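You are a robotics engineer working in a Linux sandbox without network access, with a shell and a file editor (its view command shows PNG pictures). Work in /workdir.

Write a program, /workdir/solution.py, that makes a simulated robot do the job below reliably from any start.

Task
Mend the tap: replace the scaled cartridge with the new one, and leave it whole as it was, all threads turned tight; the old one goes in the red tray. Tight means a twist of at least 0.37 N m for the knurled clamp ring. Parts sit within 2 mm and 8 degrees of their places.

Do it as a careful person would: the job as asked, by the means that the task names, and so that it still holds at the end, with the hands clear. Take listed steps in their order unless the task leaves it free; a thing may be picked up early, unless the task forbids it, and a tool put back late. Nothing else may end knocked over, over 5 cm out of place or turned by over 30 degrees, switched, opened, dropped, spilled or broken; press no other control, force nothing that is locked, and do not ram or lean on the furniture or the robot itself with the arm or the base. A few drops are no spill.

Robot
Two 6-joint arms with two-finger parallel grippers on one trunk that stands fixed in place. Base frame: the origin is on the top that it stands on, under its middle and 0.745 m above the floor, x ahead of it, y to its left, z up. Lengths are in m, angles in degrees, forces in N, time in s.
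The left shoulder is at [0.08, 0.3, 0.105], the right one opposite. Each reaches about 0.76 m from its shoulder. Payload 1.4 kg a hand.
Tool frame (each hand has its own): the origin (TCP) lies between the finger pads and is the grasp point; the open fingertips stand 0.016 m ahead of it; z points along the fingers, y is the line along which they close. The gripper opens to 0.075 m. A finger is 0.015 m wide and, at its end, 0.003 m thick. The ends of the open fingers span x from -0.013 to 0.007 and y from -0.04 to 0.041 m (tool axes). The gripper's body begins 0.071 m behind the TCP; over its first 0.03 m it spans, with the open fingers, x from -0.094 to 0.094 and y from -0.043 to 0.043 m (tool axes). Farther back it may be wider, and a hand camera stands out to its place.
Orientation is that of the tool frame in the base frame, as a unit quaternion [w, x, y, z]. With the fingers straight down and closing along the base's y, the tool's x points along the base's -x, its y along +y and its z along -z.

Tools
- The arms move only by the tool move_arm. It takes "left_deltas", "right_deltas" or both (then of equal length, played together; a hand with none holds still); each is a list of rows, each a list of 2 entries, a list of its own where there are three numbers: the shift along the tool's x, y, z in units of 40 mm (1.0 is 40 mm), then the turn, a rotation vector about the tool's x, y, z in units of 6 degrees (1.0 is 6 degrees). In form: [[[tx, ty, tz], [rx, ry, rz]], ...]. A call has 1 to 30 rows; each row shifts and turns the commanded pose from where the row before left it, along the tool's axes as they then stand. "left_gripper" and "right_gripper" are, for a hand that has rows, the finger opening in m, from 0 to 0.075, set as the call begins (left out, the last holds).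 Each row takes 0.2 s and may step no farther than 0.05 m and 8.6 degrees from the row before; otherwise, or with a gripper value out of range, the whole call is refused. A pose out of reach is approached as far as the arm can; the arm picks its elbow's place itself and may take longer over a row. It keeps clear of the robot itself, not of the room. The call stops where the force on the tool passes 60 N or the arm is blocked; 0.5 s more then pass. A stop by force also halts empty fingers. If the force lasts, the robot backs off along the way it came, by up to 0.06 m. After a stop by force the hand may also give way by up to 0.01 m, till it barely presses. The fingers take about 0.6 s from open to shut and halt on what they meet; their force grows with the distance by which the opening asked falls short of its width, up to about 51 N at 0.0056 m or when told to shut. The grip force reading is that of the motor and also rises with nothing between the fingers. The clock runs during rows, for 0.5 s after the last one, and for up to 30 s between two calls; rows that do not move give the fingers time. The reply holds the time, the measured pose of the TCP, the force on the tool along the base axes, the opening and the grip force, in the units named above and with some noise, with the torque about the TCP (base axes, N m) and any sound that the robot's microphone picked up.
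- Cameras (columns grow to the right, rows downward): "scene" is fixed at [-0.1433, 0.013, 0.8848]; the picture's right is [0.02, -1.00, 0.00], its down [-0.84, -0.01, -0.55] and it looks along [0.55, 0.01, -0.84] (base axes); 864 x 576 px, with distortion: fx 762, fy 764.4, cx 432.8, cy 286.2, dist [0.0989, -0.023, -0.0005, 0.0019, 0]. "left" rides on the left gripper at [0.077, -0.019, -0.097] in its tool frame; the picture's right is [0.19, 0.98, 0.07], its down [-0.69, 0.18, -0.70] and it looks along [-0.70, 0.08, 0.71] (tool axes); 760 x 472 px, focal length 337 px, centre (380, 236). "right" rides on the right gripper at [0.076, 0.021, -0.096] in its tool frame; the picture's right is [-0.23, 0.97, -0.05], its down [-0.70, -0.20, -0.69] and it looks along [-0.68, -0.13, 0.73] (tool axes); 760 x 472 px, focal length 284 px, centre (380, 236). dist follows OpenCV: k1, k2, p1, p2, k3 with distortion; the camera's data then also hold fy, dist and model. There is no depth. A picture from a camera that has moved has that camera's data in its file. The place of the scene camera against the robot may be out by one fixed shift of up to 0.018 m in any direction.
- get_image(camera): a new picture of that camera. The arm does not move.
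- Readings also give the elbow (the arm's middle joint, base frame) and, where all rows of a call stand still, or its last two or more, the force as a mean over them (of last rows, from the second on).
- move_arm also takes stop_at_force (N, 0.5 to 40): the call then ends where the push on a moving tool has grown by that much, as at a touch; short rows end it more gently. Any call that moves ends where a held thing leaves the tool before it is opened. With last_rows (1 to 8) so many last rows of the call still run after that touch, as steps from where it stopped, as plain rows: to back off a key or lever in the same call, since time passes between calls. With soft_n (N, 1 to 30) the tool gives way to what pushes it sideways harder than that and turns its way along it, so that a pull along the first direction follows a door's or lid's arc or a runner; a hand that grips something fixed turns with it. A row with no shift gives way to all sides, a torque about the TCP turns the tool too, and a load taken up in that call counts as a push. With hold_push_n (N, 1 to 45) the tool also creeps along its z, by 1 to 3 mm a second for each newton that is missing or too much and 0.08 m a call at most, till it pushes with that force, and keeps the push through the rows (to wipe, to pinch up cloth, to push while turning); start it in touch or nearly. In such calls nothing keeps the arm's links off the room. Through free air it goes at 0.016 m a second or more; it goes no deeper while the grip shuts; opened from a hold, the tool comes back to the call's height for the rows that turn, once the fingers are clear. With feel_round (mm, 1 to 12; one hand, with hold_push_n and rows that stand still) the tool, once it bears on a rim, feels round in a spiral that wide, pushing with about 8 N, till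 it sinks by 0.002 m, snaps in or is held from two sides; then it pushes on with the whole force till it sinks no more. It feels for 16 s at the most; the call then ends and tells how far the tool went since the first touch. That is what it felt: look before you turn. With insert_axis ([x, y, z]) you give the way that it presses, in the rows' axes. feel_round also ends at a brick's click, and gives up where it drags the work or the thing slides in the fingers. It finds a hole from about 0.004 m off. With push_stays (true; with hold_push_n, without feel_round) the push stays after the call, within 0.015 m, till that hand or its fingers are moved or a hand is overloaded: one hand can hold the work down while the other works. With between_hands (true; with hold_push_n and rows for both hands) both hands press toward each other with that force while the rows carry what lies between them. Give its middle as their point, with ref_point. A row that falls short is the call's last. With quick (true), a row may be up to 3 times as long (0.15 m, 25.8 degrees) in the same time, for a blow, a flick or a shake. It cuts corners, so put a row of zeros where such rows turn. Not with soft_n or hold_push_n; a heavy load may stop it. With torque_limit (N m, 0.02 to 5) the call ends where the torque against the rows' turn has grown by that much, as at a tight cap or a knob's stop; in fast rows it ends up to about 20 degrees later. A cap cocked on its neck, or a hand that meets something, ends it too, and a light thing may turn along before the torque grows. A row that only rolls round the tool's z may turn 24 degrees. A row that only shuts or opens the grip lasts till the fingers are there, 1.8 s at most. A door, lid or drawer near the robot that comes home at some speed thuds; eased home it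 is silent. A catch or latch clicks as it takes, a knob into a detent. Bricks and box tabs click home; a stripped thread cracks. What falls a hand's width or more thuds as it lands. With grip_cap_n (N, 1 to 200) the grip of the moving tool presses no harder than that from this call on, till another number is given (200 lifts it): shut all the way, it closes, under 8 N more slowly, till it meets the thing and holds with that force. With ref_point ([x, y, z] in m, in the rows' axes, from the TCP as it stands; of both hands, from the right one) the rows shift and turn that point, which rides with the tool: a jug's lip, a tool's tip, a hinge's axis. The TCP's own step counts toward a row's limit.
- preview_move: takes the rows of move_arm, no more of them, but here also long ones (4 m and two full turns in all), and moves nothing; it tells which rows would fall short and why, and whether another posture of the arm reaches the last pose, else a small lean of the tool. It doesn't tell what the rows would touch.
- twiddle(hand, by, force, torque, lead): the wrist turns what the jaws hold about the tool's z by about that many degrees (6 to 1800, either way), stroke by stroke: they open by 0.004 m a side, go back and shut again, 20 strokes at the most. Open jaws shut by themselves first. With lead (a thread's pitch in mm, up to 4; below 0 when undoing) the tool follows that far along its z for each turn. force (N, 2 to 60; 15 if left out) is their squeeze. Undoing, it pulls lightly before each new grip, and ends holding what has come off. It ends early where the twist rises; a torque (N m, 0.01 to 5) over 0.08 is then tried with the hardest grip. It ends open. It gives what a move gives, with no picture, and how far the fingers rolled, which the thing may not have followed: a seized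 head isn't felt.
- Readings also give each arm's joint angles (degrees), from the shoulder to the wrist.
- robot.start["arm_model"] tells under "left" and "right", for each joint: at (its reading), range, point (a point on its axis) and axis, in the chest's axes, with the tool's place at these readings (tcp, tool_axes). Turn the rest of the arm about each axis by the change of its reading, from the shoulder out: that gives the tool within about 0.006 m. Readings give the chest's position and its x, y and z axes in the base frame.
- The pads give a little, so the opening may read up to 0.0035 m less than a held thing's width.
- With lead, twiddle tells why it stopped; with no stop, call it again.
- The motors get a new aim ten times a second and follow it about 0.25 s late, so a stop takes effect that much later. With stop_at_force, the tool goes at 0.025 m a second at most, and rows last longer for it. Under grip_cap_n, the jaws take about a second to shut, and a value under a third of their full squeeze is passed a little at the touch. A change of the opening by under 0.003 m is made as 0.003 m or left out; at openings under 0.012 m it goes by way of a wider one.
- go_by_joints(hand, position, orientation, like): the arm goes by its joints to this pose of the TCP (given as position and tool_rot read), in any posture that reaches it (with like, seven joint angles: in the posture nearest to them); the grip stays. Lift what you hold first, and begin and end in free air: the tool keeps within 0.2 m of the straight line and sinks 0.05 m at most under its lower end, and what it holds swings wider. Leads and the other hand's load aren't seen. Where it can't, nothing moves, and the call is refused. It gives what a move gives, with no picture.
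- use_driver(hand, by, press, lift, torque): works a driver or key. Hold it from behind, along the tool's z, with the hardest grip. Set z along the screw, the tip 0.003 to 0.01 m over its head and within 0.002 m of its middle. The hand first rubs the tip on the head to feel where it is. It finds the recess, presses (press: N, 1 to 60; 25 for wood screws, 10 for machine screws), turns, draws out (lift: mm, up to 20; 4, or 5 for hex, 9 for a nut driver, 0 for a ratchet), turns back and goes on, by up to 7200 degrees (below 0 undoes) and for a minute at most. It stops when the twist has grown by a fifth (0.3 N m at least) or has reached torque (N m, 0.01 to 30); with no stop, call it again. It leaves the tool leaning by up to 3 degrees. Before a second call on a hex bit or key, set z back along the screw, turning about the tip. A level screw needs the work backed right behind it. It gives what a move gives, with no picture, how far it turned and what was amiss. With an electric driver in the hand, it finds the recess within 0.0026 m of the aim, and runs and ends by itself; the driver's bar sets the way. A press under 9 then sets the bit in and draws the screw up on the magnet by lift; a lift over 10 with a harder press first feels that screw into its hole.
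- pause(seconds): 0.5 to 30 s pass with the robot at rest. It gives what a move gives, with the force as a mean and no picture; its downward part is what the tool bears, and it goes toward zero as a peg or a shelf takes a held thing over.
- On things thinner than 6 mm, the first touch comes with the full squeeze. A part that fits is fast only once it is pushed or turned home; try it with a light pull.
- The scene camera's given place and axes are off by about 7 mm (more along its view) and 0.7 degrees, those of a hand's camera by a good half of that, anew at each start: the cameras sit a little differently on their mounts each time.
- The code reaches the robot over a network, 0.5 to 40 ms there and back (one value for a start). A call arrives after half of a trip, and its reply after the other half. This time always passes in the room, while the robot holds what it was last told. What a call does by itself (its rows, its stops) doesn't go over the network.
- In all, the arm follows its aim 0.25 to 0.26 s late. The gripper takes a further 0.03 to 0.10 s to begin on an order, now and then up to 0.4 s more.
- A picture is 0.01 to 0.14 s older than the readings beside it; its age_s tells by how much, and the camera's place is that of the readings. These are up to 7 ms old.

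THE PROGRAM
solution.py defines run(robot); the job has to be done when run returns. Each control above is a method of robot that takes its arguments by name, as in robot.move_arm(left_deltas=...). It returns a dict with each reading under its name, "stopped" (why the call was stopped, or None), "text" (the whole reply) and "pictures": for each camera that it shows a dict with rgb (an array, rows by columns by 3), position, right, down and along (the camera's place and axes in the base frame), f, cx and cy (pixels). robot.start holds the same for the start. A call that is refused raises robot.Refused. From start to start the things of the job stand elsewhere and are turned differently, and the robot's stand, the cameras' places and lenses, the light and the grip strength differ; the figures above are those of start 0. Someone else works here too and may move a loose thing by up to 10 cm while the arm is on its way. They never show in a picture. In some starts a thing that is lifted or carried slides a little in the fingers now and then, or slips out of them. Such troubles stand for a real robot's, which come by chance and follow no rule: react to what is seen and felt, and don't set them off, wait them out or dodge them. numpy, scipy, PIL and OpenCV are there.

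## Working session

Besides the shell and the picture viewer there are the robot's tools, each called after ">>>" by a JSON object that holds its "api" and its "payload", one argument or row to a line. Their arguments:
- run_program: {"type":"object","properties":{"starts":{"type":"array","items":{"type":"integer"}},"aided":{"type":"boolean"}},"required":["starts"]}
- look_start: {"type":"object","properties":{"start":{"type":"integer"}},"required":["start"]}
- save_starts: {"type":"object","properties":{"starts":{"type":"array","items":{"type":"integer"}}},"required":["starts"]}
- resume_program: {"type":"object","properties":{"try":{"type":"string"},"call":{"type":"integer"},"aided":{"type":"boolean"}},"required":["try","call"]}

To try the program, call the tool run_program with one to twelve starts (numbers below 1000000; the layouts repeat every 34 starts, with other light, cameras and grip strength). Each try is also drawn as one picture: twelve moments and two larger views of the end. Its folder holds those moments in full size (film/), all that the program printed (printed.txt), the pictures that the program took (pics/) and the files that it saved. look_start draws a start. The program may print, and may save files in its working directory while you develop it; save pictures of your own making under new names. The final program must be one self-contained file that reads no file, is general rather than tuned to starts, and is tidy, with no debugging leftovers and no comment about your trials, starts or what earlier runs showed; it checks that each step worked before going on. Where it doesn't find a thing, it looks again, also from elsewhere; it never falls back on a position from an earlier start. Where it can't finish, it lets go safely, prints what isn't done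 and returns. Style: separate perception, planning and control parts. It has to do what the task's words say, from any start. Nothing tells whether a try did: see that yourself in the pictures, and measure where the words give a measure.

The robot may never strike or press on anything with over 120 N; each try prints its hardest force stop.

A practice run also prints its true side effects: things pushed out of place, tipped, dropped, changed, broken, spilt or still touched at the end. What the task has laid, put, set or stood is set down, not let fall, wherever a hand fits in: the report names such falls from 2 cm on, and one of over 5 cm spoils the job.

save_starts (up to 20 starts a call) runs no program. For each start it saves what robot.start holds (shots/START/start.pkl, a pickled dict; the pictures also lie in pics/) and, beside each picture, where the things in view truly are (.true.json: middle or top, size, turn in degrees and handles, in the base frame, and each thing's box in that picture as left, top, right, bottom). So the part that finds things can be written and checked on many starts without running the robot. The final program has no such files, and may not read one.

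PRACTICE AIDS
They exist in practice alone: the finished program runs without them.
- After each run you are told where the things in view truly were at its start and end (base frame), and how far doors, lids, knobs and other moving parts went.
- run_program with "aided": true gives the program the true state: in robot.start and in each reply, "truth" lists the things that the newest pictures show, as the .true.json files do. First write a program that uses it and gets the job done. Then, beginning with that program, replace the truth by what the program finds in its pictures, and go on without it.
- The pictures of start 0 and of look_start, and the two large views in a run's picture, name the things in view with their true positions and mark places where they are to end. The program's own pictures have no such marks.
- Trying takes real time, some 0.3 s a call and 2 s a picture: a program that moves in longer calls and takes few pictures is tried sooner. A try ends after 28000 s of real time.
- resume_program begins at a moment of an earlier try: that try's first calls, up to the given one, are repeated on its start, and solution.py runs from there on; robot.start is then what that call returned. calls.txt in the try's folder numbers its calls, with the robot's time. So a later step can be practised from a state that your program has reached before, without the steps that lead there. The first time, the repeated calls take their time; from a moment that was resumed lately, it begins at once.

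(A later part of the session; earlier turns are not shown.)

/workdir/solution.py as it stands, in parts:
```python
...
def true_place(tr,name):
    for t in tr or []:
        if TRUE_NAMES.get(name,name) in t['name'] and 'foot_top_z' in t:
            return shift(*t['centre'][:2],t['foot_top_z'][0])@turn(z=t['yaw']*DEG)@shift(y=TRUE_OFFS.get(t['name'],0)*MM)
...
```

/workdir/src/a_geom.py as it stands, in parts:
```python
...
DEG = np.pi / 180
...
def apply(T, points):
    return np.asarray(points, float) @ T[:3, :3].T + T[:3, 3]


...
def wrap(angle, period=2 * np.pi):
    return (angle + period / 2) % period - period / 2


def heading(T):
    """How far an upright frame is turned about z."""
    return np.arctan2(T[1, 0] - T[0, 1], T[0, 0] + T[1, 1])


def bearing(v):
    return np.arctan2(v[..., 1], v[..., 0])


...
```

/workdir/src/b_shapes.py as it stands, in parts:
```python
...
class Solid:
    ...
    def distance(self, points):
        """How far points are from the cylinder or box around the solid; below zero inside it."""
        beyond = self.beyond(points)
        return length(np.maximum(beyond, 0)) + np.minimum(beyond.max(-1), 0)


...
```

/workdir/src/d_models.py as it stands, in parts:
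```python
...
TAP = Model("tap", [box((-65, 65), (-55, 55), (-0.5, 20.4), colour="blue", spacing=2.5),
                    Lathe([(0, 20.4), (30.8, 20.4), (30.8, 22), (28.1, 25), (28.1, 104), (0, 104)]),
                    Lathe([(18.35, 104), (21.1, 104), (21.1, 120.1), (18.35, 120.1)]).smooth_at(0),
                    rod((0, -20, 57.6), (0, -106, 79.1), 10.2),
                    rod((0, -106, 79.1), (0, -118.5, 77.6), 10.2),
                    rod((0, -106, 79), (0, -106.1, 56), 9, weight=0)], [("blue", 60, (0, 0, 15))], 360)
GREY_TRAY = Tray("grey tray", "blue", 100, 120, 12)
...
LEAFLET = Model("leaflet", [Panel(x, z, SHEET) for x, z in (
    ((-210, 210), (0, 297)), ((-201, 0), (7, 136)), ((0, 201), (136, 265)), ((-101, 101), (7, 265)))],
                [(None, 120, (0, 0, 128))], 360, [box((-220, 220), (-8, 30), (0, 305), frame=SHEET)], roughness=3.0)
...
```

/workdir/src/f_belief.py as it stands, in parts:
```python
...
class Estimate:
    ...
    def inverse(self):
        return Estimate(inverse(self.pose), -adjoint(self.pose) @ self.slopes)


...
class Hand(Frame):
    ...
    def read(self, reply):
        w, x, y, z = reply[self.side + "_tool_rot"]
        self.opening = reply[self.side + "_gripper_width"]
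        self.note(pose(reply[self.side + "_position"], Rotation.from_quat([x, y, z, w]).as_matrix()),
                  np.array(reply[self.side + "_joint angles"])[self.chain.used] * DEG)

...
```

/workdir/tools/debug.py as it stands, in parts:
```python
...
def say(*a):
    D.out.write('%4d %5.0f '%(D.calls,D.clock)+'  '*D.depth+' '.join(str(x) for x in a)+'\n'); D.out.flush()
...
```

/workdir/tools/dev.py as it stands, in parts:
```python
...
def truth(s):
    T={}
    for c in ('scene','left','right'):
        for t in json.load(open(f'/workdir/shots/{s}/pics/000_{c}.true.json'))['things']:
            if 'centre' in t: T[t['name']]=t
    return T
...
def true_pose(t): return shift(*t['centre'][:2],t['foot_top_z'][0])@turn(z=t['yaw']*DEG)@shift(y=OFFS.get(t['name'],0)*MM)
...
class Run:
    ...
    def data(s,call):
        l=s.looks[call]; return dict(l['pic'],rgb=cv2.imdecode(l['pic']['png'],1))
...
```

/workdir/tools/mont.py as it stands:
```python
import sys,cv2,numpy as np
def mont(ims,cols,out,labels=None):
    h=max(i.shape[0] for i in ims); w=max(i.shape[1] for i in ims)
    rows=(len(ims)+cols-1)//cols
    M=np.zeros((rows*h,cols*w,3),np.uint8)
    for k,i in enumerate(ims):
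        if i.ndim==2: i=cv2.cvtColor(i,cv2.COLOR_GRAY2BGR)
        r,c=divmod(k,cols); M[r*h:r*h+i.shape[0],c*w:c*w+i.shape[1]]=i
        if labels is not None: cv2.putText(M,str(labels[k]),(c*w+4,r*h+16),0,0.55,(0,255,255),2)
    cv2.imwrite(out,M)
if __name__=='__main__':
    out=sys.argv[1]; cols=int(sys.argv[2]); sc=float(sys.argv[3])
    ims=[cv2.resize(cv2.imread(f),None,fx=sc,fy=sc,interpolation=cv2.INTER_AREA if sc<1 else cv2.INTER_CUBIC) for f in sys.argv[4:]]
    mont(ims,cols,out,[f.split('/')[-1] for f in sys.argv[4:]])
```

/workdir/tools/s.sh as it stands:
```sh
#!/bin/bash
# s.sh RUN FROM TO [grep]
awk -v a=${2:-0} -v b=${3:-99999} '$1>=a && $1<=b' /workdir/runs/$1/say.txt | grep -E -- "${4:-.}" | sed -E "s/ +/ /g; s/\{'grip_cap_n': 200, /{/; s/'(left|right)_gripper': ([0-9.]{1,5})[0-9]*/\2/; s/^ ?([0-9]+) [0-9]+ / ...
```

>>> {"api": "run_program", "payload": {
  "starts": [24,25,26,27,28,29,30,31],
  "aided": true
}}

```text
start 24: the program ran to its end; ended at 1064 s after 419 calls; force stops 0; side effects: none; picture: runs/027_start24/film.png
truly, at the start (base frame, m): spare basin mixer middle [0.196, 0.066, 0.054], turned -85.0 degrees; new cartridge middle [0.184, 0.221, 0.032], turned -99.0 degrees; dome cover middle [0.228, 0.069, 0.115], turned -85.0 degrees; mixer lever middle [0.194, 0.066, 0.151], turned -85.0 degrees; lever plug middle [0.228, 0.069, 0.161], turned -85.0 degrees; red tray top [0.294, -0.089, -0.002], turned -70.0 degrees; mixer leaflet middle [0.538, 0.21, 0.127], turned -94.0 degrees; grey spares tray middle [0.276, 0.255, 0.0], turned -92.0 degrees; orange t-shirt middle [0.508, -0.176, 0.016], its own corners (two of the hem, then the upper outer ends) [[0.56, -0.157, -0.003], [0.503, -0.181,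 -0.004], [0.48, -0.111, -0.005], [0.542, -0.294, -0.004]], the middle of its top edge [0.459, -0.207, -0.004], 22% lying open; red tray middle [0.294, -0.089, 0.008], turned -70.0 degrees
truly, at the end (base frame, m): spare basin mixer middle [0.196, 0.066, 0.054], turned -85.0 degrees; new cartridge middle [0.184, 0.221, 0.032], turned -99.0 degrees; knurled clamp ring middle [0.228, 0.069, 0.114], turned -110.0 degrees; dome cover middle [0.215, 0.067, 0.13], turned -88.0 degrees; mixer lever middle [0.318, 0.261, 0.015], turned -41.0 degrees; lever plug middle [0.34, 0.286, 0.025], turned -41.0 degrees; scaled cartridge middle [0.226, 0.069, 0.115], turned -85.0 degrees; grey spares tray middle [0.276, 0.255, 0.0], turned -92.0 degrees; mixer leaflet middle [0.539, 0.21, 0.127], turned -93.0 degrees; orange t-shirt middle [0.508, -0.176, 0.016], its own corners (two of the hem, then the upper outer ends) [[0.56, -0.157, -0.003], [0.503, -0.181, -0.004], [0.48, -0.111, -0.005], [0.542, -0.294, -0.004]], the middle of its top edge [0.459, -0.207, -0.004], 22% lying open; red tray middle [0.294, -0.089, 0.008], turned -70.0 degrees
Trouble: the dome slipped out of the fingers
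Trouble: the dome cannot be found
Trouble: the dome cannot be found
Trouble: the dome cannot be found
Trouble: the dome cannot be found
Trouble: the dome cannot be found
Trouble: the dome cannot be found
Trouble: the dome cannot be found
Stopped: the dome cannot be found
Not done: take off the dome; unscrew the clamp ring; move the old cartridge to the red tray; fit the new cartridge; screw the clamp ring tight; put on the dome; put on the lever

start 25: the program ran to its end; ended at 634 s after 424 calls; force stops 0; side effects: none; picture: runs/027_start25/film.png
truly, at the start (base frame, m): spare basin mixer middle [0.307, 0.082, 0.051], turned -139.0 degrees; new cartridge middle [0.379, 0.29, 0.029], turned 140.0 degrees; dome cover middle [0.328, 0.057, 0.112], turned -139.0 degrees; mixer lever middle [0.306, 0.082, 0.148], turned -139.0 degrees; lever plug middle [0.328, 0.057, 0.158], turned -139.0 degrees; red tray top [0.194, -0.087, -0.005], turned -168.0 degrees; orange t-shirt middle [0.351, -0.222, 0.013], its own corners (two of the hem, then the upper outer ends) [[0.404, -0.24, -0.006], [0.344, -0.223, -0.007], [0.371, -0.155, -0.008], [0.303, -0.335, -0.007]], the middle of its top edge [0.294, -0.215, -0.007], 22% lying open; grey spares tray middle [0.471, 0.245, -0.003], turned -136.0 degrees; red tray middle [0.194, -0.087, 0.005], turned -168.0 degrees; mixer leaflet middle [0.648, 0.064, 0.124], turned -129.0 degrees
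truly, at the end (base frame, m): spare basin mixer middle [0.307, 0.081, 0.051], turned -139.0 degrees; dome cover middle [0.328, 0.057, 0.112], turned 100.0 degrees; mixer lever middle [0.306, 0.083, 0.148], turned -140.0 degrees; lever plug middle [0.328, 0.057, 0.158], turned -140.0 degrees; scaled cartridge middle [0.197, -0.084, 0.029], turned 159.0 degrees; red tray top [0.194, -0.087, -0.005], turned -168.0 degrees; orange t-shirt middle [0.351, -0.222, 0.013], its own corners (two of the hem, then the upper outer ends) [[0.404, -0.24, -0.006], [0.344, -0.223, -0.007], [0.371, -0.155, -0.008], [0.303, -0.335, -0.007]], the middle of its top edge [0.294, -0.215, -0.007], 22% lying open; grey spares tray middle [0.471, 0.245, -0.003], turned -136.0 degrees; red tray middle [0.194, -0.087, 0.005], turned -168.0 degrees
Trouble: test drop
Trouble: the dome slipped out of the fingers
The tap is mended.

start 26: the program ran to its end; ended at 883 s after 345 calls; force stops 0; side effects: none; picture: runs/027_start26/film.png
truly, at the start (base frame, m): spare basin mixer middle [0.295, 0.1, 0.058], turned -157.0 degrees; new cartridge middle [0.381, 0.28, 0.036], turned -161.0 degrees; dome cover middle [0.308, 0.07, 0.119], turned -157.0 degrees; mixer lever middle [0.295, 0.101, 0.155], turned -157.0 degrees; lever plug middle [0.308, 0.07, 0.165], turned -157.0 degrees; red tray top [0.201, -0.1, 0.002], turned -121.0 degrees; orange t-shirt middle [0.379, -0.216, 0.02], its own corners (two of the hem, then the upper outer ends) [[0.432, -0.231, 0.001], [0.372, -0.218, 0.0], [0.395, -0.148, -0.001], [0.336, -0.332, 0.0]], the middle of its top edge [0.321, -0.213, 0.0], 22% lying open; grey spares tray middle [0.467, 0.286, 0.004], turned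 -133.0 degrees; red tray middle [0.201, -0.1, 0.012], turned -121.0 degrees; mixer leaflet middle [0.599, 0.022, 0.131], turned -131.0 degrees
truly, at the end (base frame, m): spare basin mixer middle [0.295, 0.1, 0.058], turned -157.0 degrees; new cartridge middle [0.38, 0.281, 0.036], turned -162.0 degrees; knurled clamp ring middle [0.308, 0.07, 0.117], turned 86.0 degrees; dome cover middle [0.322, 0.073, 0.133], turned -164.0 degrees; red tray top [0.201, -0.1, 0.002], turned -121.0 degrees; orange t-shirt middle [0.379, -0.216, 0.02], its own corners (two of the hem, then the upper outer ends) [[0.432, -0.231, 0.001], [0.372, -0.218, 0.0], [0.395, -0.148, -0.001], [0.336, -0.332, 0.0]], the middle of its top edge [0.321, -0.213, 0.0], 22% lying open; grey spares tray middle [0.467, 0.287, 0.004], turned -133.0 degrees; red tray middle [0.201, -0.1, 0.012], turned -121.0 degrees; mixer leaflet middle [0.632, 0.112, 0.131], turned -134.0 degrees
Trouble: the dome slipped out of the fingers
Trouble: the dome cannot be found
Trouble: the dome cannot be found
Trouble: the dome cannot be found
Trouble: the dome cannot be found
Trouble: the dome cannot be found
Trouble: the dome cannot be found
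Trouble: the dome cannot be found
Stopped: the dome cannot be found
Not done: take off the dome; unscrew the clamp ring; move the old cartridge to the red tray; fit the new cartridge; screw the clamp ring tight; put on the dome; put on the lever

start 27: the program ran to its end; ended at 574 s after 401 calls; force stops 0; side effects: none; picture: runs/027_start27/film.png
truly, at the start (base frame, m): spare basin mixer middle [0.266, 0.058, 0.051], turned -86.0 degrees; new cartridge middle [0.187, 0.238, 0.029], turned 57.0 degrees; dome cover middle [0.298, 0.061, 0.112], turned -86.0 degrees; mixer lever middle [0.265, 0.058, 0.148], turned -86.0 degrees; lever plug middle [0.298, 0.061, 0.158], turned -86.0 degrees; red tray top [0.339, -0.131, -0.005], turned -67.0 degrees; mixer leaflet middle [0.516, 0.216, 0.124], turned -86.0 degrees; grey spares tray middle [0.269, 0.282, -0.003], turned -86.0 degrees; red tray middle [0.339, -0.131, 0.005], turned -67.0 degrees; orange t-shirt middle [0.538, -0.115, 0.013], its own corners (two of the hem, then the upper outer ends) [[0.586, -0.087, -0.006], [0.535, -0.121, -0.007], [0.5, -0.057, -0.008], [0.593, -0.225, -0.007]], the middle of its top edge [0.496, -0.154, -0.007], 22% lying open
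truly, at the end (base frame, m): spare basin mixer middle [0.266, 0.058, 0.051], turned -86.0 degrees; dome cover middle [0.298, 0.061, 0.112], turned -88.0 degrees; mixer lever middle [0.265, 0.058, 0.148], turned -85.0 degrees; lever plug middle [0.298, 0.061, 0.158], turned -85.0 degrees; scaled cartridge middle [0.317, -0.139, 0.029], turned -61.0 degrees; red tray top [0.339, -0.131, -0.005], turned -67.0 degrees; grey spares tray middle [0.269, 0.282, -0.003], turned -86.0 degrees; mixer leaflet middle [0.516, 0.216, 0.124], turned -86.0 degrees; red tray middle [0.339, -0.131, 0.005], turned -67.0 degrees; orange t-shirt middle [0.538, -0.115, 0.013], its own corners (two of the hem, then the upper outer ends) [[0.586, -0.087, -0.006], [0.535, -0.121, -0.007], [0.5, -0.057, -0.008], [0.593, -0.225, -0.007]], the middle of its top edge [0.496, -0.154, -0.007], 22% lying open
Trouble: the clamp ring slipped out of the fingers
Trouble: test drop
The tap is mended.

start 28: the program ran to its end; ended at 983 s after 404 calls; force stops 0; side effects: none; picture: runs/027_start28/film.png
truly, at the start (base frame, m): spare basin mixer middle [0.341, 0.189, 0.055], turned -89.0 degrees; new cartridge middle [0.212, 0.371, 0.033], turned 128.0 degrees; dome cover middle [0.373, 0.189, 0.116], turned -89.0 degrees; mixer lever middle [0.34, 0.189, 0.152], turned -89.0 degrees; lever plug middle [0.373, 0.189, 0.162], turned -89.0 degrees; red tray top [0.297, -0.008, -0.001], turned -103.0 degrees; mixer leaflet middle [0.555, 0.331, 0.128], turned -91.0 degrees; grey spares tray middle [0.306, 0.416, 0.001], turned -86.0 degrees; red tray middle [0.297, -0.008, 0.009], turned -103.0 degrees; orange t-shirt middle [0.558, 0.0, 0.017], its own corners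 (two of the hem, then the upper outer ends) [[0.609, 0.023, -0.002], [0.554, -0.005, -0.003], [0.526, 0.062, -0.004], [0.601, -0.115, -0.003]], the middle of its top edge [0.513, -0.034, -0.003], 22% lying open
truly, at the end (base frame, m): spare basin mixer middle [0.341, 0.189, 0.055], turned -89.0 degrees; new cartridge middle [0.212, 0.371, 0.033], turned 128.0 degrees; knurled clamp ring middle [0.373, 0.189, 0.113], turned -29.0 degrees; dome cover middle [0.382, 0.18, 0.129], turned -105.0 degrees; mixer lever middle [0.328, 0.377, 0.016], turned -40.0 degrees; lever plug middle [0.35, 0.402, 0.026], turned -40.0 degrees; scaled cartridge middle [0.372, 0.189, 0.115], turned -89.0 degrees; red tray top [0.297, -0.008, -0.001], turned -103.0 degrees; grey spares tray middle [0.306, 0.416, 0.001], turned -86.0 degrees; mixer leaflet middle [0.555, 0.331, 0.128], turned -91.0 degrees; red tray middle [0.297, -0.008, 0.009], turned -103.0 degrees
Trouble: the dome slipped out of the fingers
Trouble: the dome cannot be found
Trouble: the dome cannot be found
Trouble: the dome cannot be found
Trouble: the dome cannot be found
Trouble: the dome cannot be found
Trouble: the dome cannot be found
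Trouble: the dome cannot be found
Stopped: the dome cannot be found
Not done: take off the dome; unscrew the clamp ring; move the old cartridge to the red tray; fit the new cartridge; screw the clamp ring tight; put on the dome; put on the lever

start 29: the program ran to its end; ended at 1046 s after 380 calls; force stops 0; side effects: none; picture: runs/027_start29/film.png
truly, at the start (base frame, m): spare basin mixer middle [0.211, 0.101, 0.057], turned -94.0 degrees; new cartridge middle [0.25, 0.238, 0.035], turned 133.0 degrees; dome cover middle [0.243, 0.099, 0.117], turned -94.0 degrees; mixer lever middle [0.21, 0.101, 0.154], turned -94.0 degrees; lever plug middle [0.243, 0.099, 0.163], turned -94.0 degrees; red tray top [0.354, -0.122, 0.001], turned -84.0 degrees; grey spares tray middle [0.311, 0.295, 0.003], turned -85.0 degrees; mixer leaflet middle [0.544, 0.307, 0.129], turned -86.0 degrees; red tray middle [0.354, -0.122, 0.011], turned -84.0 degrees; orange t-shirt middle [0.572, -0.092, 0.018], its own corners (two of the hem, then the upper outer ends) [[0.62, -0.064, 0.0], [0.569, -0.098, -0.002], [0.535, -0.033, -0.002], [0.625, -0.203, -0.002]], the middle of its top edge [0.53, -0.13, -0.002], 22% lying open
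truly, at the end (base frame, m): spare basin mixer middle [0.211, 0.101, 0.057], turned -94.0 degrees; dome cover middle [0.238, 0.087, 0.131], turned -80.0 degrees; mixer lever middle [0.317, 0.324, 0.017], turned -78.0 degrees; lever plug middle [0.35, 0.331, 0.027], turned -78.0 degrees; scaled cartridge middle [0.242, 0.099, 0.117], turned -94.0 degrees; red tray top [0.354, -0.122, 0.001], turned -84.0 degrees; grey spares tray middle [0.311, 0.295, 0.003], turned -85.0 degrees; mixer leaflet middle [0.544, 0.307, 0.129], turned -86.0 degrees; red tray middle [0.354, -0.122, 0.011], turned -84.0 degrees; orange t-shirt middle [0.572, -0.092, 0.018], its own corners (two of the hem, then the upper outer ends) [[0.62, -0.064, 0.0], [0.569, -0.098, -0.002], [0.535, -0.033, -0.002], [0.625, -0.203, -0.002]], the middle of its top edge [0.53, -0.13, -0.002], 22% lying open
Trouble: the dome slipped out of the fingers
Trouble: the dome cannot be found
Trouble: the dome cannot be found
Trouble: the dome cannot be found
Trouble: the dome cannot be found
Trouble: the dome cannot be found
Trouble: the dome cannot be found
Trouble: the dome cannot be found
Stopped: the dome cannot be found
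Not done: take off the dome; unscrew the clamp ring; move the old cartridge to the red tray; fit the new cartridge; screw the clamp ring tight; put on the dome; put on the lever

start 30: the program ran to its end; ended at 585 s after 395 calls; force stops 0; side effects: none; picture: runs/027_start30/film.png
truly, at the start (base frame, m): spare basin mixer middle [0.305, 0.122, 0.058], turned -70.0 degrees; new cartridge middle [0.29, 0.333, 0.036], turned -12.0 degrees; dome cover middle [0.335, 0.133, 0.118], turned -70.0 degrees; mixer lever middle [0.304, 0.122, 0.155], turned -70.0 degrees; lever plug middle [0.335, 0.133, 0.164], turned -70.0 degrees; red tray top [0.328, -0.068, 0.002], turned -99.0 degrees; grey spares tray middle [0.358, 0.386, 0.004], turned -95.0 degrees; mixer leaflet middle [0.595, 0.252, 0.13], turned -96.0 degrees; red tray middle [0.328, -0.068, 0.012], turned -99.0 degrees; orange t-shirt middle [0.546, -0.083, 0.019], its own corners (two of the hem, then the upper outer ends) [[0.598, -0.064, 0.001], [0.541, -0.089, -0.001], [0.518, -0.019, -0.001], [0.579, -0.201, -0.001]], the middle of its top edge [0.497, -0.114, -0.001], 22% lying open
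truly, at the end (base frame, m): spare basin mixer middle [0.305, 0.122, 0.058], turned -70.0 degrees; dome cover middle [0.335, 0.133, 0.118], turned -70.0 degrees; mixer lever middle [0.304, 0.122, 0.155], turned -70.0 degrees; lever plug middle [0.335, 0.133, 0.164], turned -70.0 degrees; scaled cartridge middle [0.329, -0.066, 0.036], turned -60.0 degrees; grey spares tray middle [0.358, 0.386, 0.004], turned -95.0 degrees; mixer leaflet middle [0.595, 0.252, 0.13], turned -96.0 degrees; red tray middle [0.328, -0.068, 0.012], turned -99.0 degrees; orange t-shirt middle [0.546, -0.083, 0.019], its own corners (two of the hem, then the upper outer ends) [[0.598, -0.064, 0.001], [0.541, -0.089, -0.001], [0.518, -0.019, -0.001], [0.579, -0.201, -0.001]], the middle of its top edge [0.497, -0.114, -0.001], 22% lying open
The tap is mended.

start 31: the program ran to its end; ended at 55 s after 28 calls; force stops 0; side effects: none; picture: runs/027_start31/film.png
truly, at the start (base frame, m): spare basin mixer middle [0.341, 0.164, 0.056], turned -104.0 degrees; new cartridge middle [0.254, 0.343, 0.034], turned 41.0 degrees; dome cover middle [0.372, 0.156, 0.117], turned -104.0 degrees; mixer lever middle [0.34, 0.164, 0.153], turned -104.0 degrees; lever plug middle [0.372, 0.156, 0.163], turned -104.0 degrees; red tray top [0.341, -0.07, 0.0], turned -80.0 degrees; grey spares tray middle [0.331, 0.378, 0.002], turned -97.0 degrees; mixer leaflet middle [0.589, 0.33, 0.129], turned -89.0 degrees; red tray middle [0.341, -0.07, 0.01], turned -80.0 degrees; orange t-shirt middle [0.575, -0.048, 0.018], its own corners (two of the hem, then the upper outer ends) [[0.624, -0.023, -0.001], [0.571, -0.054, -0.002], [0.54, 0.012, -0.003], [0.624, -0.161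, -0.002]], the middle of its top edge [0.531, -0.086, -0.002], 22% lying open
truly, at the end (base frame, m): spare basin mixer middle [0.341, 0.164, 0.056], turned -104.0 degrees; new cartridge middle [0.254, 0.343, 0.034], turned 41.0 degrees; dome cover middle [0.372, 0.156, 0.117], turned -104.0 degrees; mixer lever middle [0.34, 0.164, 0.153], turned -104.0 degrees; lever plug middle [0.372, 0.156, 0.163], turned -104.0 degrees; scaled cartridge middle [0.37, 0.156, 0.116], turned -104.0 degrees; red tray top [0.341, -0.07, 0.0], turned -80.0 degrees; grey spares tray middle [0.331, 0.378, 0.002], turned -97.0 degrees; mixer leaflet middle [0.589, 0.33, 0.129], turned -89.0 degrees; red tray middle [0.341, -0.07, 0.01], turned -80.0 degrees
Trouble: no reachable pose to grip the lever
Trouble: no reachable pose to grip the lever
Trouble: no reachable pose to grip the lever
Trouble: no reachable pose to grip the lever
Trouble: no reachable pose to grip the lever
Trouble: no reachable pose to grip the lever
Trouble: no reachable pose to grip the lever
Trouble: no reachable pose to grip the lever
Stopped: no reachable pose to grip the lever
Not done: take off the lever; take off the dome; unscrew the clamp ring; move the old cartridge to the red tray; fit the new cartridge; screw the clamp ring tight; put on the dome; put on the lever
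```

```bash
cd /workdir; grep '!!' runs/027_start*/say.txt | grep -v "torque\|twist\|cannot be found" | sed 's/runs.027_start//; s/say.txt//; s/  */ /g' | cut -c1-150 | uniq; W=150 tools/s.sh 027_start31 0 19 'see|search'
```

```text
24/: 55 78 !! TEST DROP dome ['take_off', 'pull_off']
24/: 59 82 !! TROUBLE Dropped the dome slipped out of the fingers
24/: 328 825 !! TROUBLE Unreachable no reachable pose to look from
25/: 136 217 !! TEST DROP old cartridge ['discard', 'set_down']
25/: 140 221 !! TROUBLE Stopped test drop
25/: 296 458 !! TEST DROP dome ['fetch', 'pick_up']
25/: 300 462 !! TROUBLE Dropped the dome slipped out of the fingers
26/: 66 114 !! TEST DROP dome ['set_down', 'travel']
26/: 70 118 !! TROUBLE Dropped the dome slipped out of the fingers
27/: 106 179 !! TEST DROP clamp ring ['take_off', 'unscrew_ring']
27/: 110 183 !! TROUBLE Dropped the clamp ring slipped out of the fingers
27/: 193 288 !! TEST DROP new cartridge ['put_on', 'line_up']
27/: 197 292 !! TROUBLE Stopped test drop
28/: 53 76 !! TEST DROP dome ['take_off', 'pull_off']
28/: 57 80 !! TROUBLE Dropped the dome slipped out of the fingers
28/: 395 951 !! TROUBLE Unreachable no reachable pose to look from
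29/: 67 130 !! TEST DROP dome ['take_off', 'pull_off']
29/: 71 134 !! TROUBLE Dropped the dome slipped out of the fingers
31/: 17 39 !! TROUBLE Unreachable no reachable pose to grip the lever
31/: 18 40 !! TROUBLE Unreachable no reachable pose to grip the lever
31/: 19 40 !! TROUBLE Unreachable no reachable pose to grip the lever
31/: 20 41 !! TROUBLE Unreachable no reachable pose to grip the lever
31/: 21 42 !! TROUBLE Unreachable no reachable pose to grip the lever
31/: 22 43 !! TROUBLE Unreachable no reachable pose to grip the lever
31/: 23 43 !! TROUBLE Unreachable no reachable pose to grip the lever
31/: 24 44 !! TROUBLE Unreachable no reachable pose to grip the lever
3 search scene tap 0.41 [356 160 1 -0 -0 -104]
3 see s tap 0.52/0.52 n1116 d[-34.8 18.8 -15.1 0 -0.2 0.0] err[1 24 1 0]
3 search scene grey tray 0.71 [319 394 -3 0 0 83]
3 see s grey tray 0.77/0.77 n319 d[0.7 -1.3 -0.1 0 0 0.0] err[-11 16 1 0]
3 search scene red tray 0.69 [341 -51 -3 0 0 10]
3 see s red tray 0.70/0.71 n168 d[4.0 2.1 -0.2 0 0 -0.1] err[3 21 1 0]
7 see s tap 0.48/0.48 n1115 d[-1.3 0.5 -0.5 0.1 0 -0.0] err[0 24 1 0]
7 see s grey tray 0.78/0.78 n326 d[0.4 -0.1 -0.1 0 0 -0.0] err[-11 16 0 0]
7 see s red tray 0.54/0.55 n64 d[0 -0.4 -0.1 0 0 -0.0] err[3 20 0 0]
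7 search scene leaflet 0.30 [505 239 -4 0 0 44]
7 see s leaflet 0.49/0.49 n330 d[9.3 5.1 -1.3 0.1 0.2 -0.0] err[-59 -82 1 133]
7 search scene new cartridge 0.50 [245 360 1 0 0 176]
7 see s new cartridge 0.57/0.57 n301 d[-3.7 -8.2 -2.6 0.2 0.3 -3.0] err[-6 23 1 132]
9 see l tap 0.59/0.59 n731 d[11.4 12.5 -0.6 0.6 2.6 -1.4] err[-1 8 1 1]
9 see l grey tray 0.96/0.96 n186 d[6.2 0 0.5 0 -0.1 0.3] err[-8 10 1 0]
9 see l red tray 0.76/0.76 n226 d[0.6 1.8 -1.5 0.2 -0.1 0.1] err[1 5 0 0]
9 see l new cartridge 0.28/0.44 n126 d[0.6 1.6 3.1 -0.2 0.5 -35.0] err[-8 5 3 98]
9 see l leaflet None n0 d[0.0 0 0.0 0 0 -0.0] err[-59 -97 1 133]
11 see r tap 0.46/0.46 n770 d[10.9 12.1 -3.1 1.0 -2.3 1.6] err[2 7 4 1]
11 see r grey tray 0.87/0.87 n230 d[-0.3 -0.2 -0.7 0 0.1 0.1] err[-8 9 3 1]
11 see r red tray 0.87/0.88 n112 d[-3.6 0.3 -0.9 0.2 -0.1 0.8] err[4 5 2 2]
11 see r new cartridge 0.65/0.66 n268 d[3.0 -2.1 -2.0 -0.3 -0.5 -3.8] err[-11 3 4 94]
11 see r leaflet None n0 d[0.0 0 0 0 0 -0.0] err[-59 -100 4 133]
13 see r tap 0.52/0.55 n430 d[-5.7 -1.8 2.1 -0.4 0.3 0.2] err[-1 3 4 2]
15 see r tap 0.57/0.57 n246 d[-1.6 1.6 3.0 0 0.3 -0.3] err[-0 4 4 2]
```

```bash
cd /workdir && export OMP_NUM_THREADS=1 OPENBLAS_NUM_THREADS=1 && grep -n "def show" -A22 tools/dev.py; for s in 24 26 28 29; do grep -A14 "TROUBLE Dropped" runs/027_start$s/say.txt | grep "see l tap" | head -1; done; cat > /tmp/t1.py <<'E'
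exec(open('/workdir/tools/dev.py').read())
ims=[]
for n in (24,26,28,29):
    L=open('runs/027_start%d/say.txt'%n).read().split('TROUBLE Dropped')[1].split('\n'); c=int([l for l in L if 'see l tap' in l][0].split()[0])
    r=Run('027_start%d'%n); T=r.looks[c]['truth']; d=[t for t in T if t['name']=='dome cover'][0]; print(n,c,{k:v for k,v in d.items() if k in('centre','tilt','yaw','foot_top_z','size')},true_place(T,'tap')[:3,3])
    ims.append(cv2.resize(np.asarray(r.data(c)['rgb'])[0:330,160:600],None,fx=1.1,fy=1.1))
r=Run('027_start31'); s=cv2.resize(np.asarray(r.data(7)['rgb']),(968,645))
cv2.imwrite('/tmp/a.png',np.vstack([np.hstack(ims[:2]),np.hstack(ims[2:]),s])[...,::-1])
E
python3 /tmp/t1.py
```

```text
104:    def show(s,call,follow=(),size=520,things=None,hand=True,roi=None,raw=False):
105-        v=s.view(call); w=s.w
106-        for n in follow: v.follow(getattr(w,n))
107-        fb=inverse(v.camera.place); th=[getattr(w,n) for n in things] if things else [t for t in w.things if w.known(t)]
108-        so=[(x,fb@t.place) for t in th for x in t.model.solids]
109-        if roi is None and things:
110-            px=Outline(v.picture,so).pixels
111-            if len(px): c=(px.min(0)+px.max(0))/2; h=(px.max(0)-px.min(0)).max()/2+30; roi=[int(x) for x in (*np.maximum(c-h,0),*np.minimum(c+h,[v.picture.width,v.picture.height]))]
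112-        if hand and v.camera.parent: so+=[(x,fb@v.camera.parent.place) for x in hand_solids(v.camera.parent.opening,1.0)]
113-        if roi is None: roi=(0,0,v.picture.width,v.picture.height)
114-        if raw: so=[(so[0][0],shift(z=-1))]
115-        return overlay(v.picture,so,roi=roi,size=size,flip=v.camera.parent is not None)
116-def moves_of(name,skip=('plug',)):
117-    r=Run(name); last={}
118-    for c,l in r.looks.items():
119-        for t in l['truth'] or []:
120-            if 'centre' in t and not any(k in t['name'] for k in skip):
121-                p=np.array(t['centre']); n=t['name']
122-                if n in last and length(p-last[n][1])>0.004 and p[2]<0.06 and last[n][1][2]<0.06 or (n in last and 'leaflet' in n and length(p-last[n][1])>0.004): print(name,last[n][0],'->',c,n,np.round((p-last[n][1])*1000))
123-                last[n]=(c,p)
124-def sends_of(n):
125-    f=open('/workdir/runs/%s/moves.pkl'%n,'rb'); out=[]
126-    while 1:
  65    92       see l tap True 0.39/0.39 n586 d[0.6 -0.5 0.7 -0.0 -0.2 -0.2]  err[-2 2 1 1]
  76   128       see l tap True 0.50/0.50 n820 d[0.9 0.6 0.8 0.1 0.0 -0.2]  err[-4 2 -0 -0]
  64    91       see l tap True 0.47/0.47 n735 d[-0.4 0.7 0.8 0.2 -0.0 0.2]  err[-4 -5 0 0]
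  77   144       see l tap True 0.46/0.46 n630 d[-0.1 0.7 0.6 0.2 -0.1 -0.1]  err[4 -6 0 -1]
24 65 {'centre': [0.215, 0.067, 0.13], 'size': [0.056, 0.056, 0.033], 'yaw': -88.0, 'tilt': 39, 'foot_top_z': [0.097, 0.162]} [ 0.23  0.07 -0.01]
26 76 {'centre': [0.322, 0.073, 0.133], 'size': [0.056, 0.056, 0.033], 'yaw': -164.0, 'tilt': 41, 'foot_top_z': [0.101, 0.164]} [ 0.31  0.07 -0.  ]
28 64 {'centre': [0.382, 0.18, 0.129], 'size': [0.056, 0.056, 0.033], 'yaw': -105.0, 'tilt': 38, 'foot_top_z': [0.093, 0.166]} [ 0.37  0.19 -0.01]
29 77 {'centre': [0.238, 0.087, 0.131], 'size': [0.056, 0.056, 0.033], 'yaw': -80.0, 'tilt': 38, 'foot_top_z': [0.095, 0.167]} [ 0.24  0.1  -0.  ]
```

View /tmp/a.png

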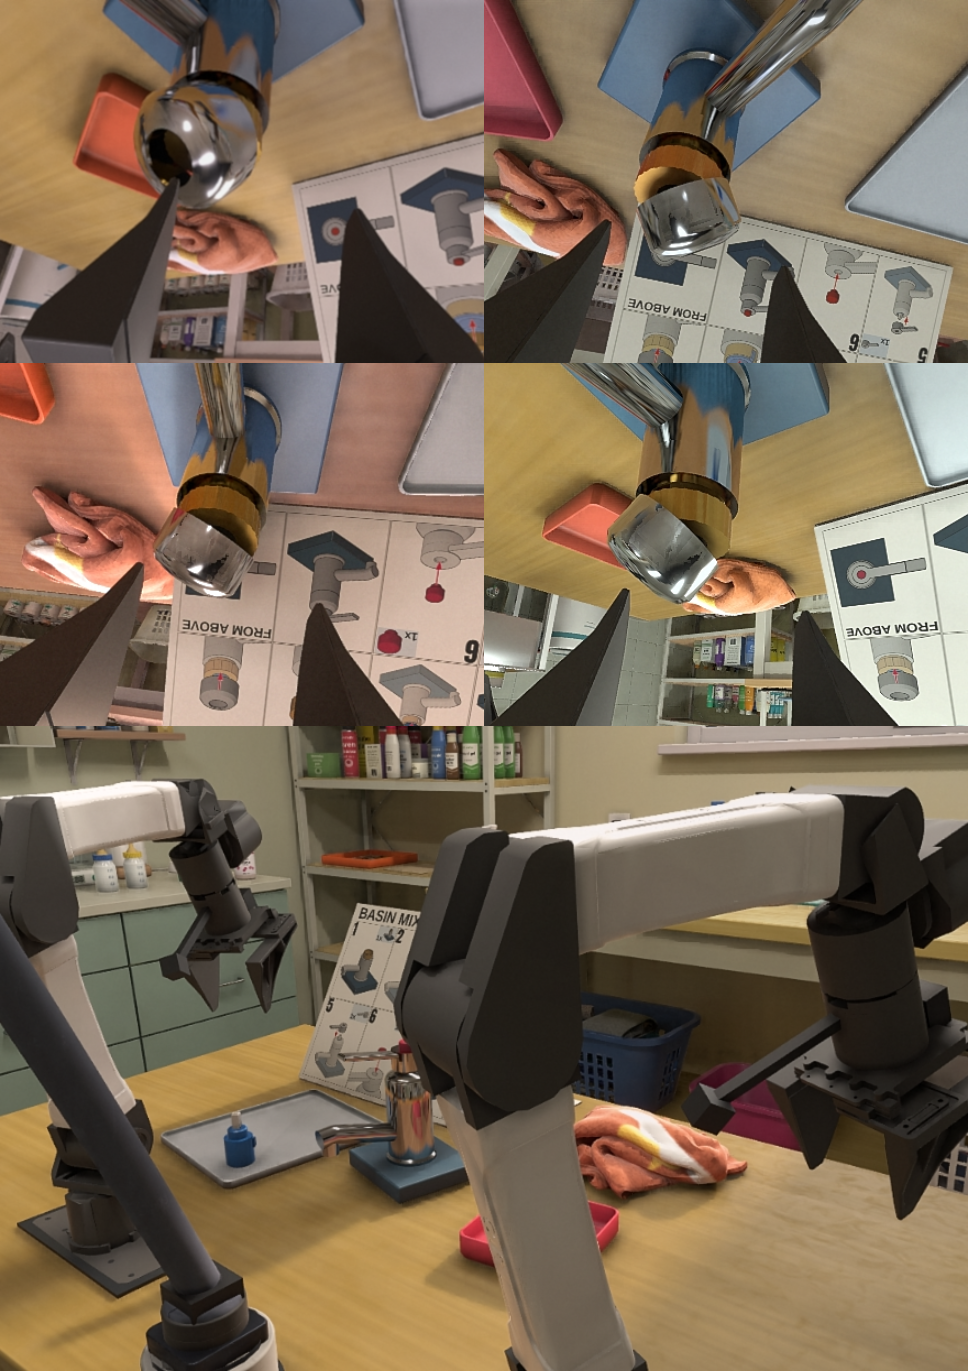

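```bash
cd /workdir && export OMP_NUM_THREADS=1 OPENBLAS_NUM_THREADS=1; cat > /tmp/t1.py <<'E'
exec(open('/workdir/tools/dev.py').read())
o=[]
for s in range(34):
    T=truth(s)
    try: L=true_pose(T['mixer leaflet']); P=true_pose(T['spare basin mixer']); G=true_pose(T['grey spares tray'])
    except KeyError: continue
    b=LEAFLET.bulk[0]; d=lambda M,m: b.distance(apply(inverse(L@b.frame),apply(M,m.hull))).min()*1000
    o.append((heading(L)/DEG, wrap(heading(L)+np.pi/2-bearing(L[:3,3]))/DEG,d(P,TAP),d(G,GREY_TRAY),*((L[:2,3]-(P[:2,3]+G[:2,3])/2)*1000),*(apply(inverse(L),P[:3,3])[:2]*1000),*(apply(inverse(L),G[:3,3])[:2]*1000)))
o=np.array(o); print(o.min(0).round(),o.max(0).round(),sep='\n')
E
python3 /tmp/t1.py
```

```text
[-134.  -50.   11.   10.  188. -147.   86. -322. -146. -266.]
[ -81.  -16.  190.   60.  291.  174.  257. -157.   43. -211.]
```

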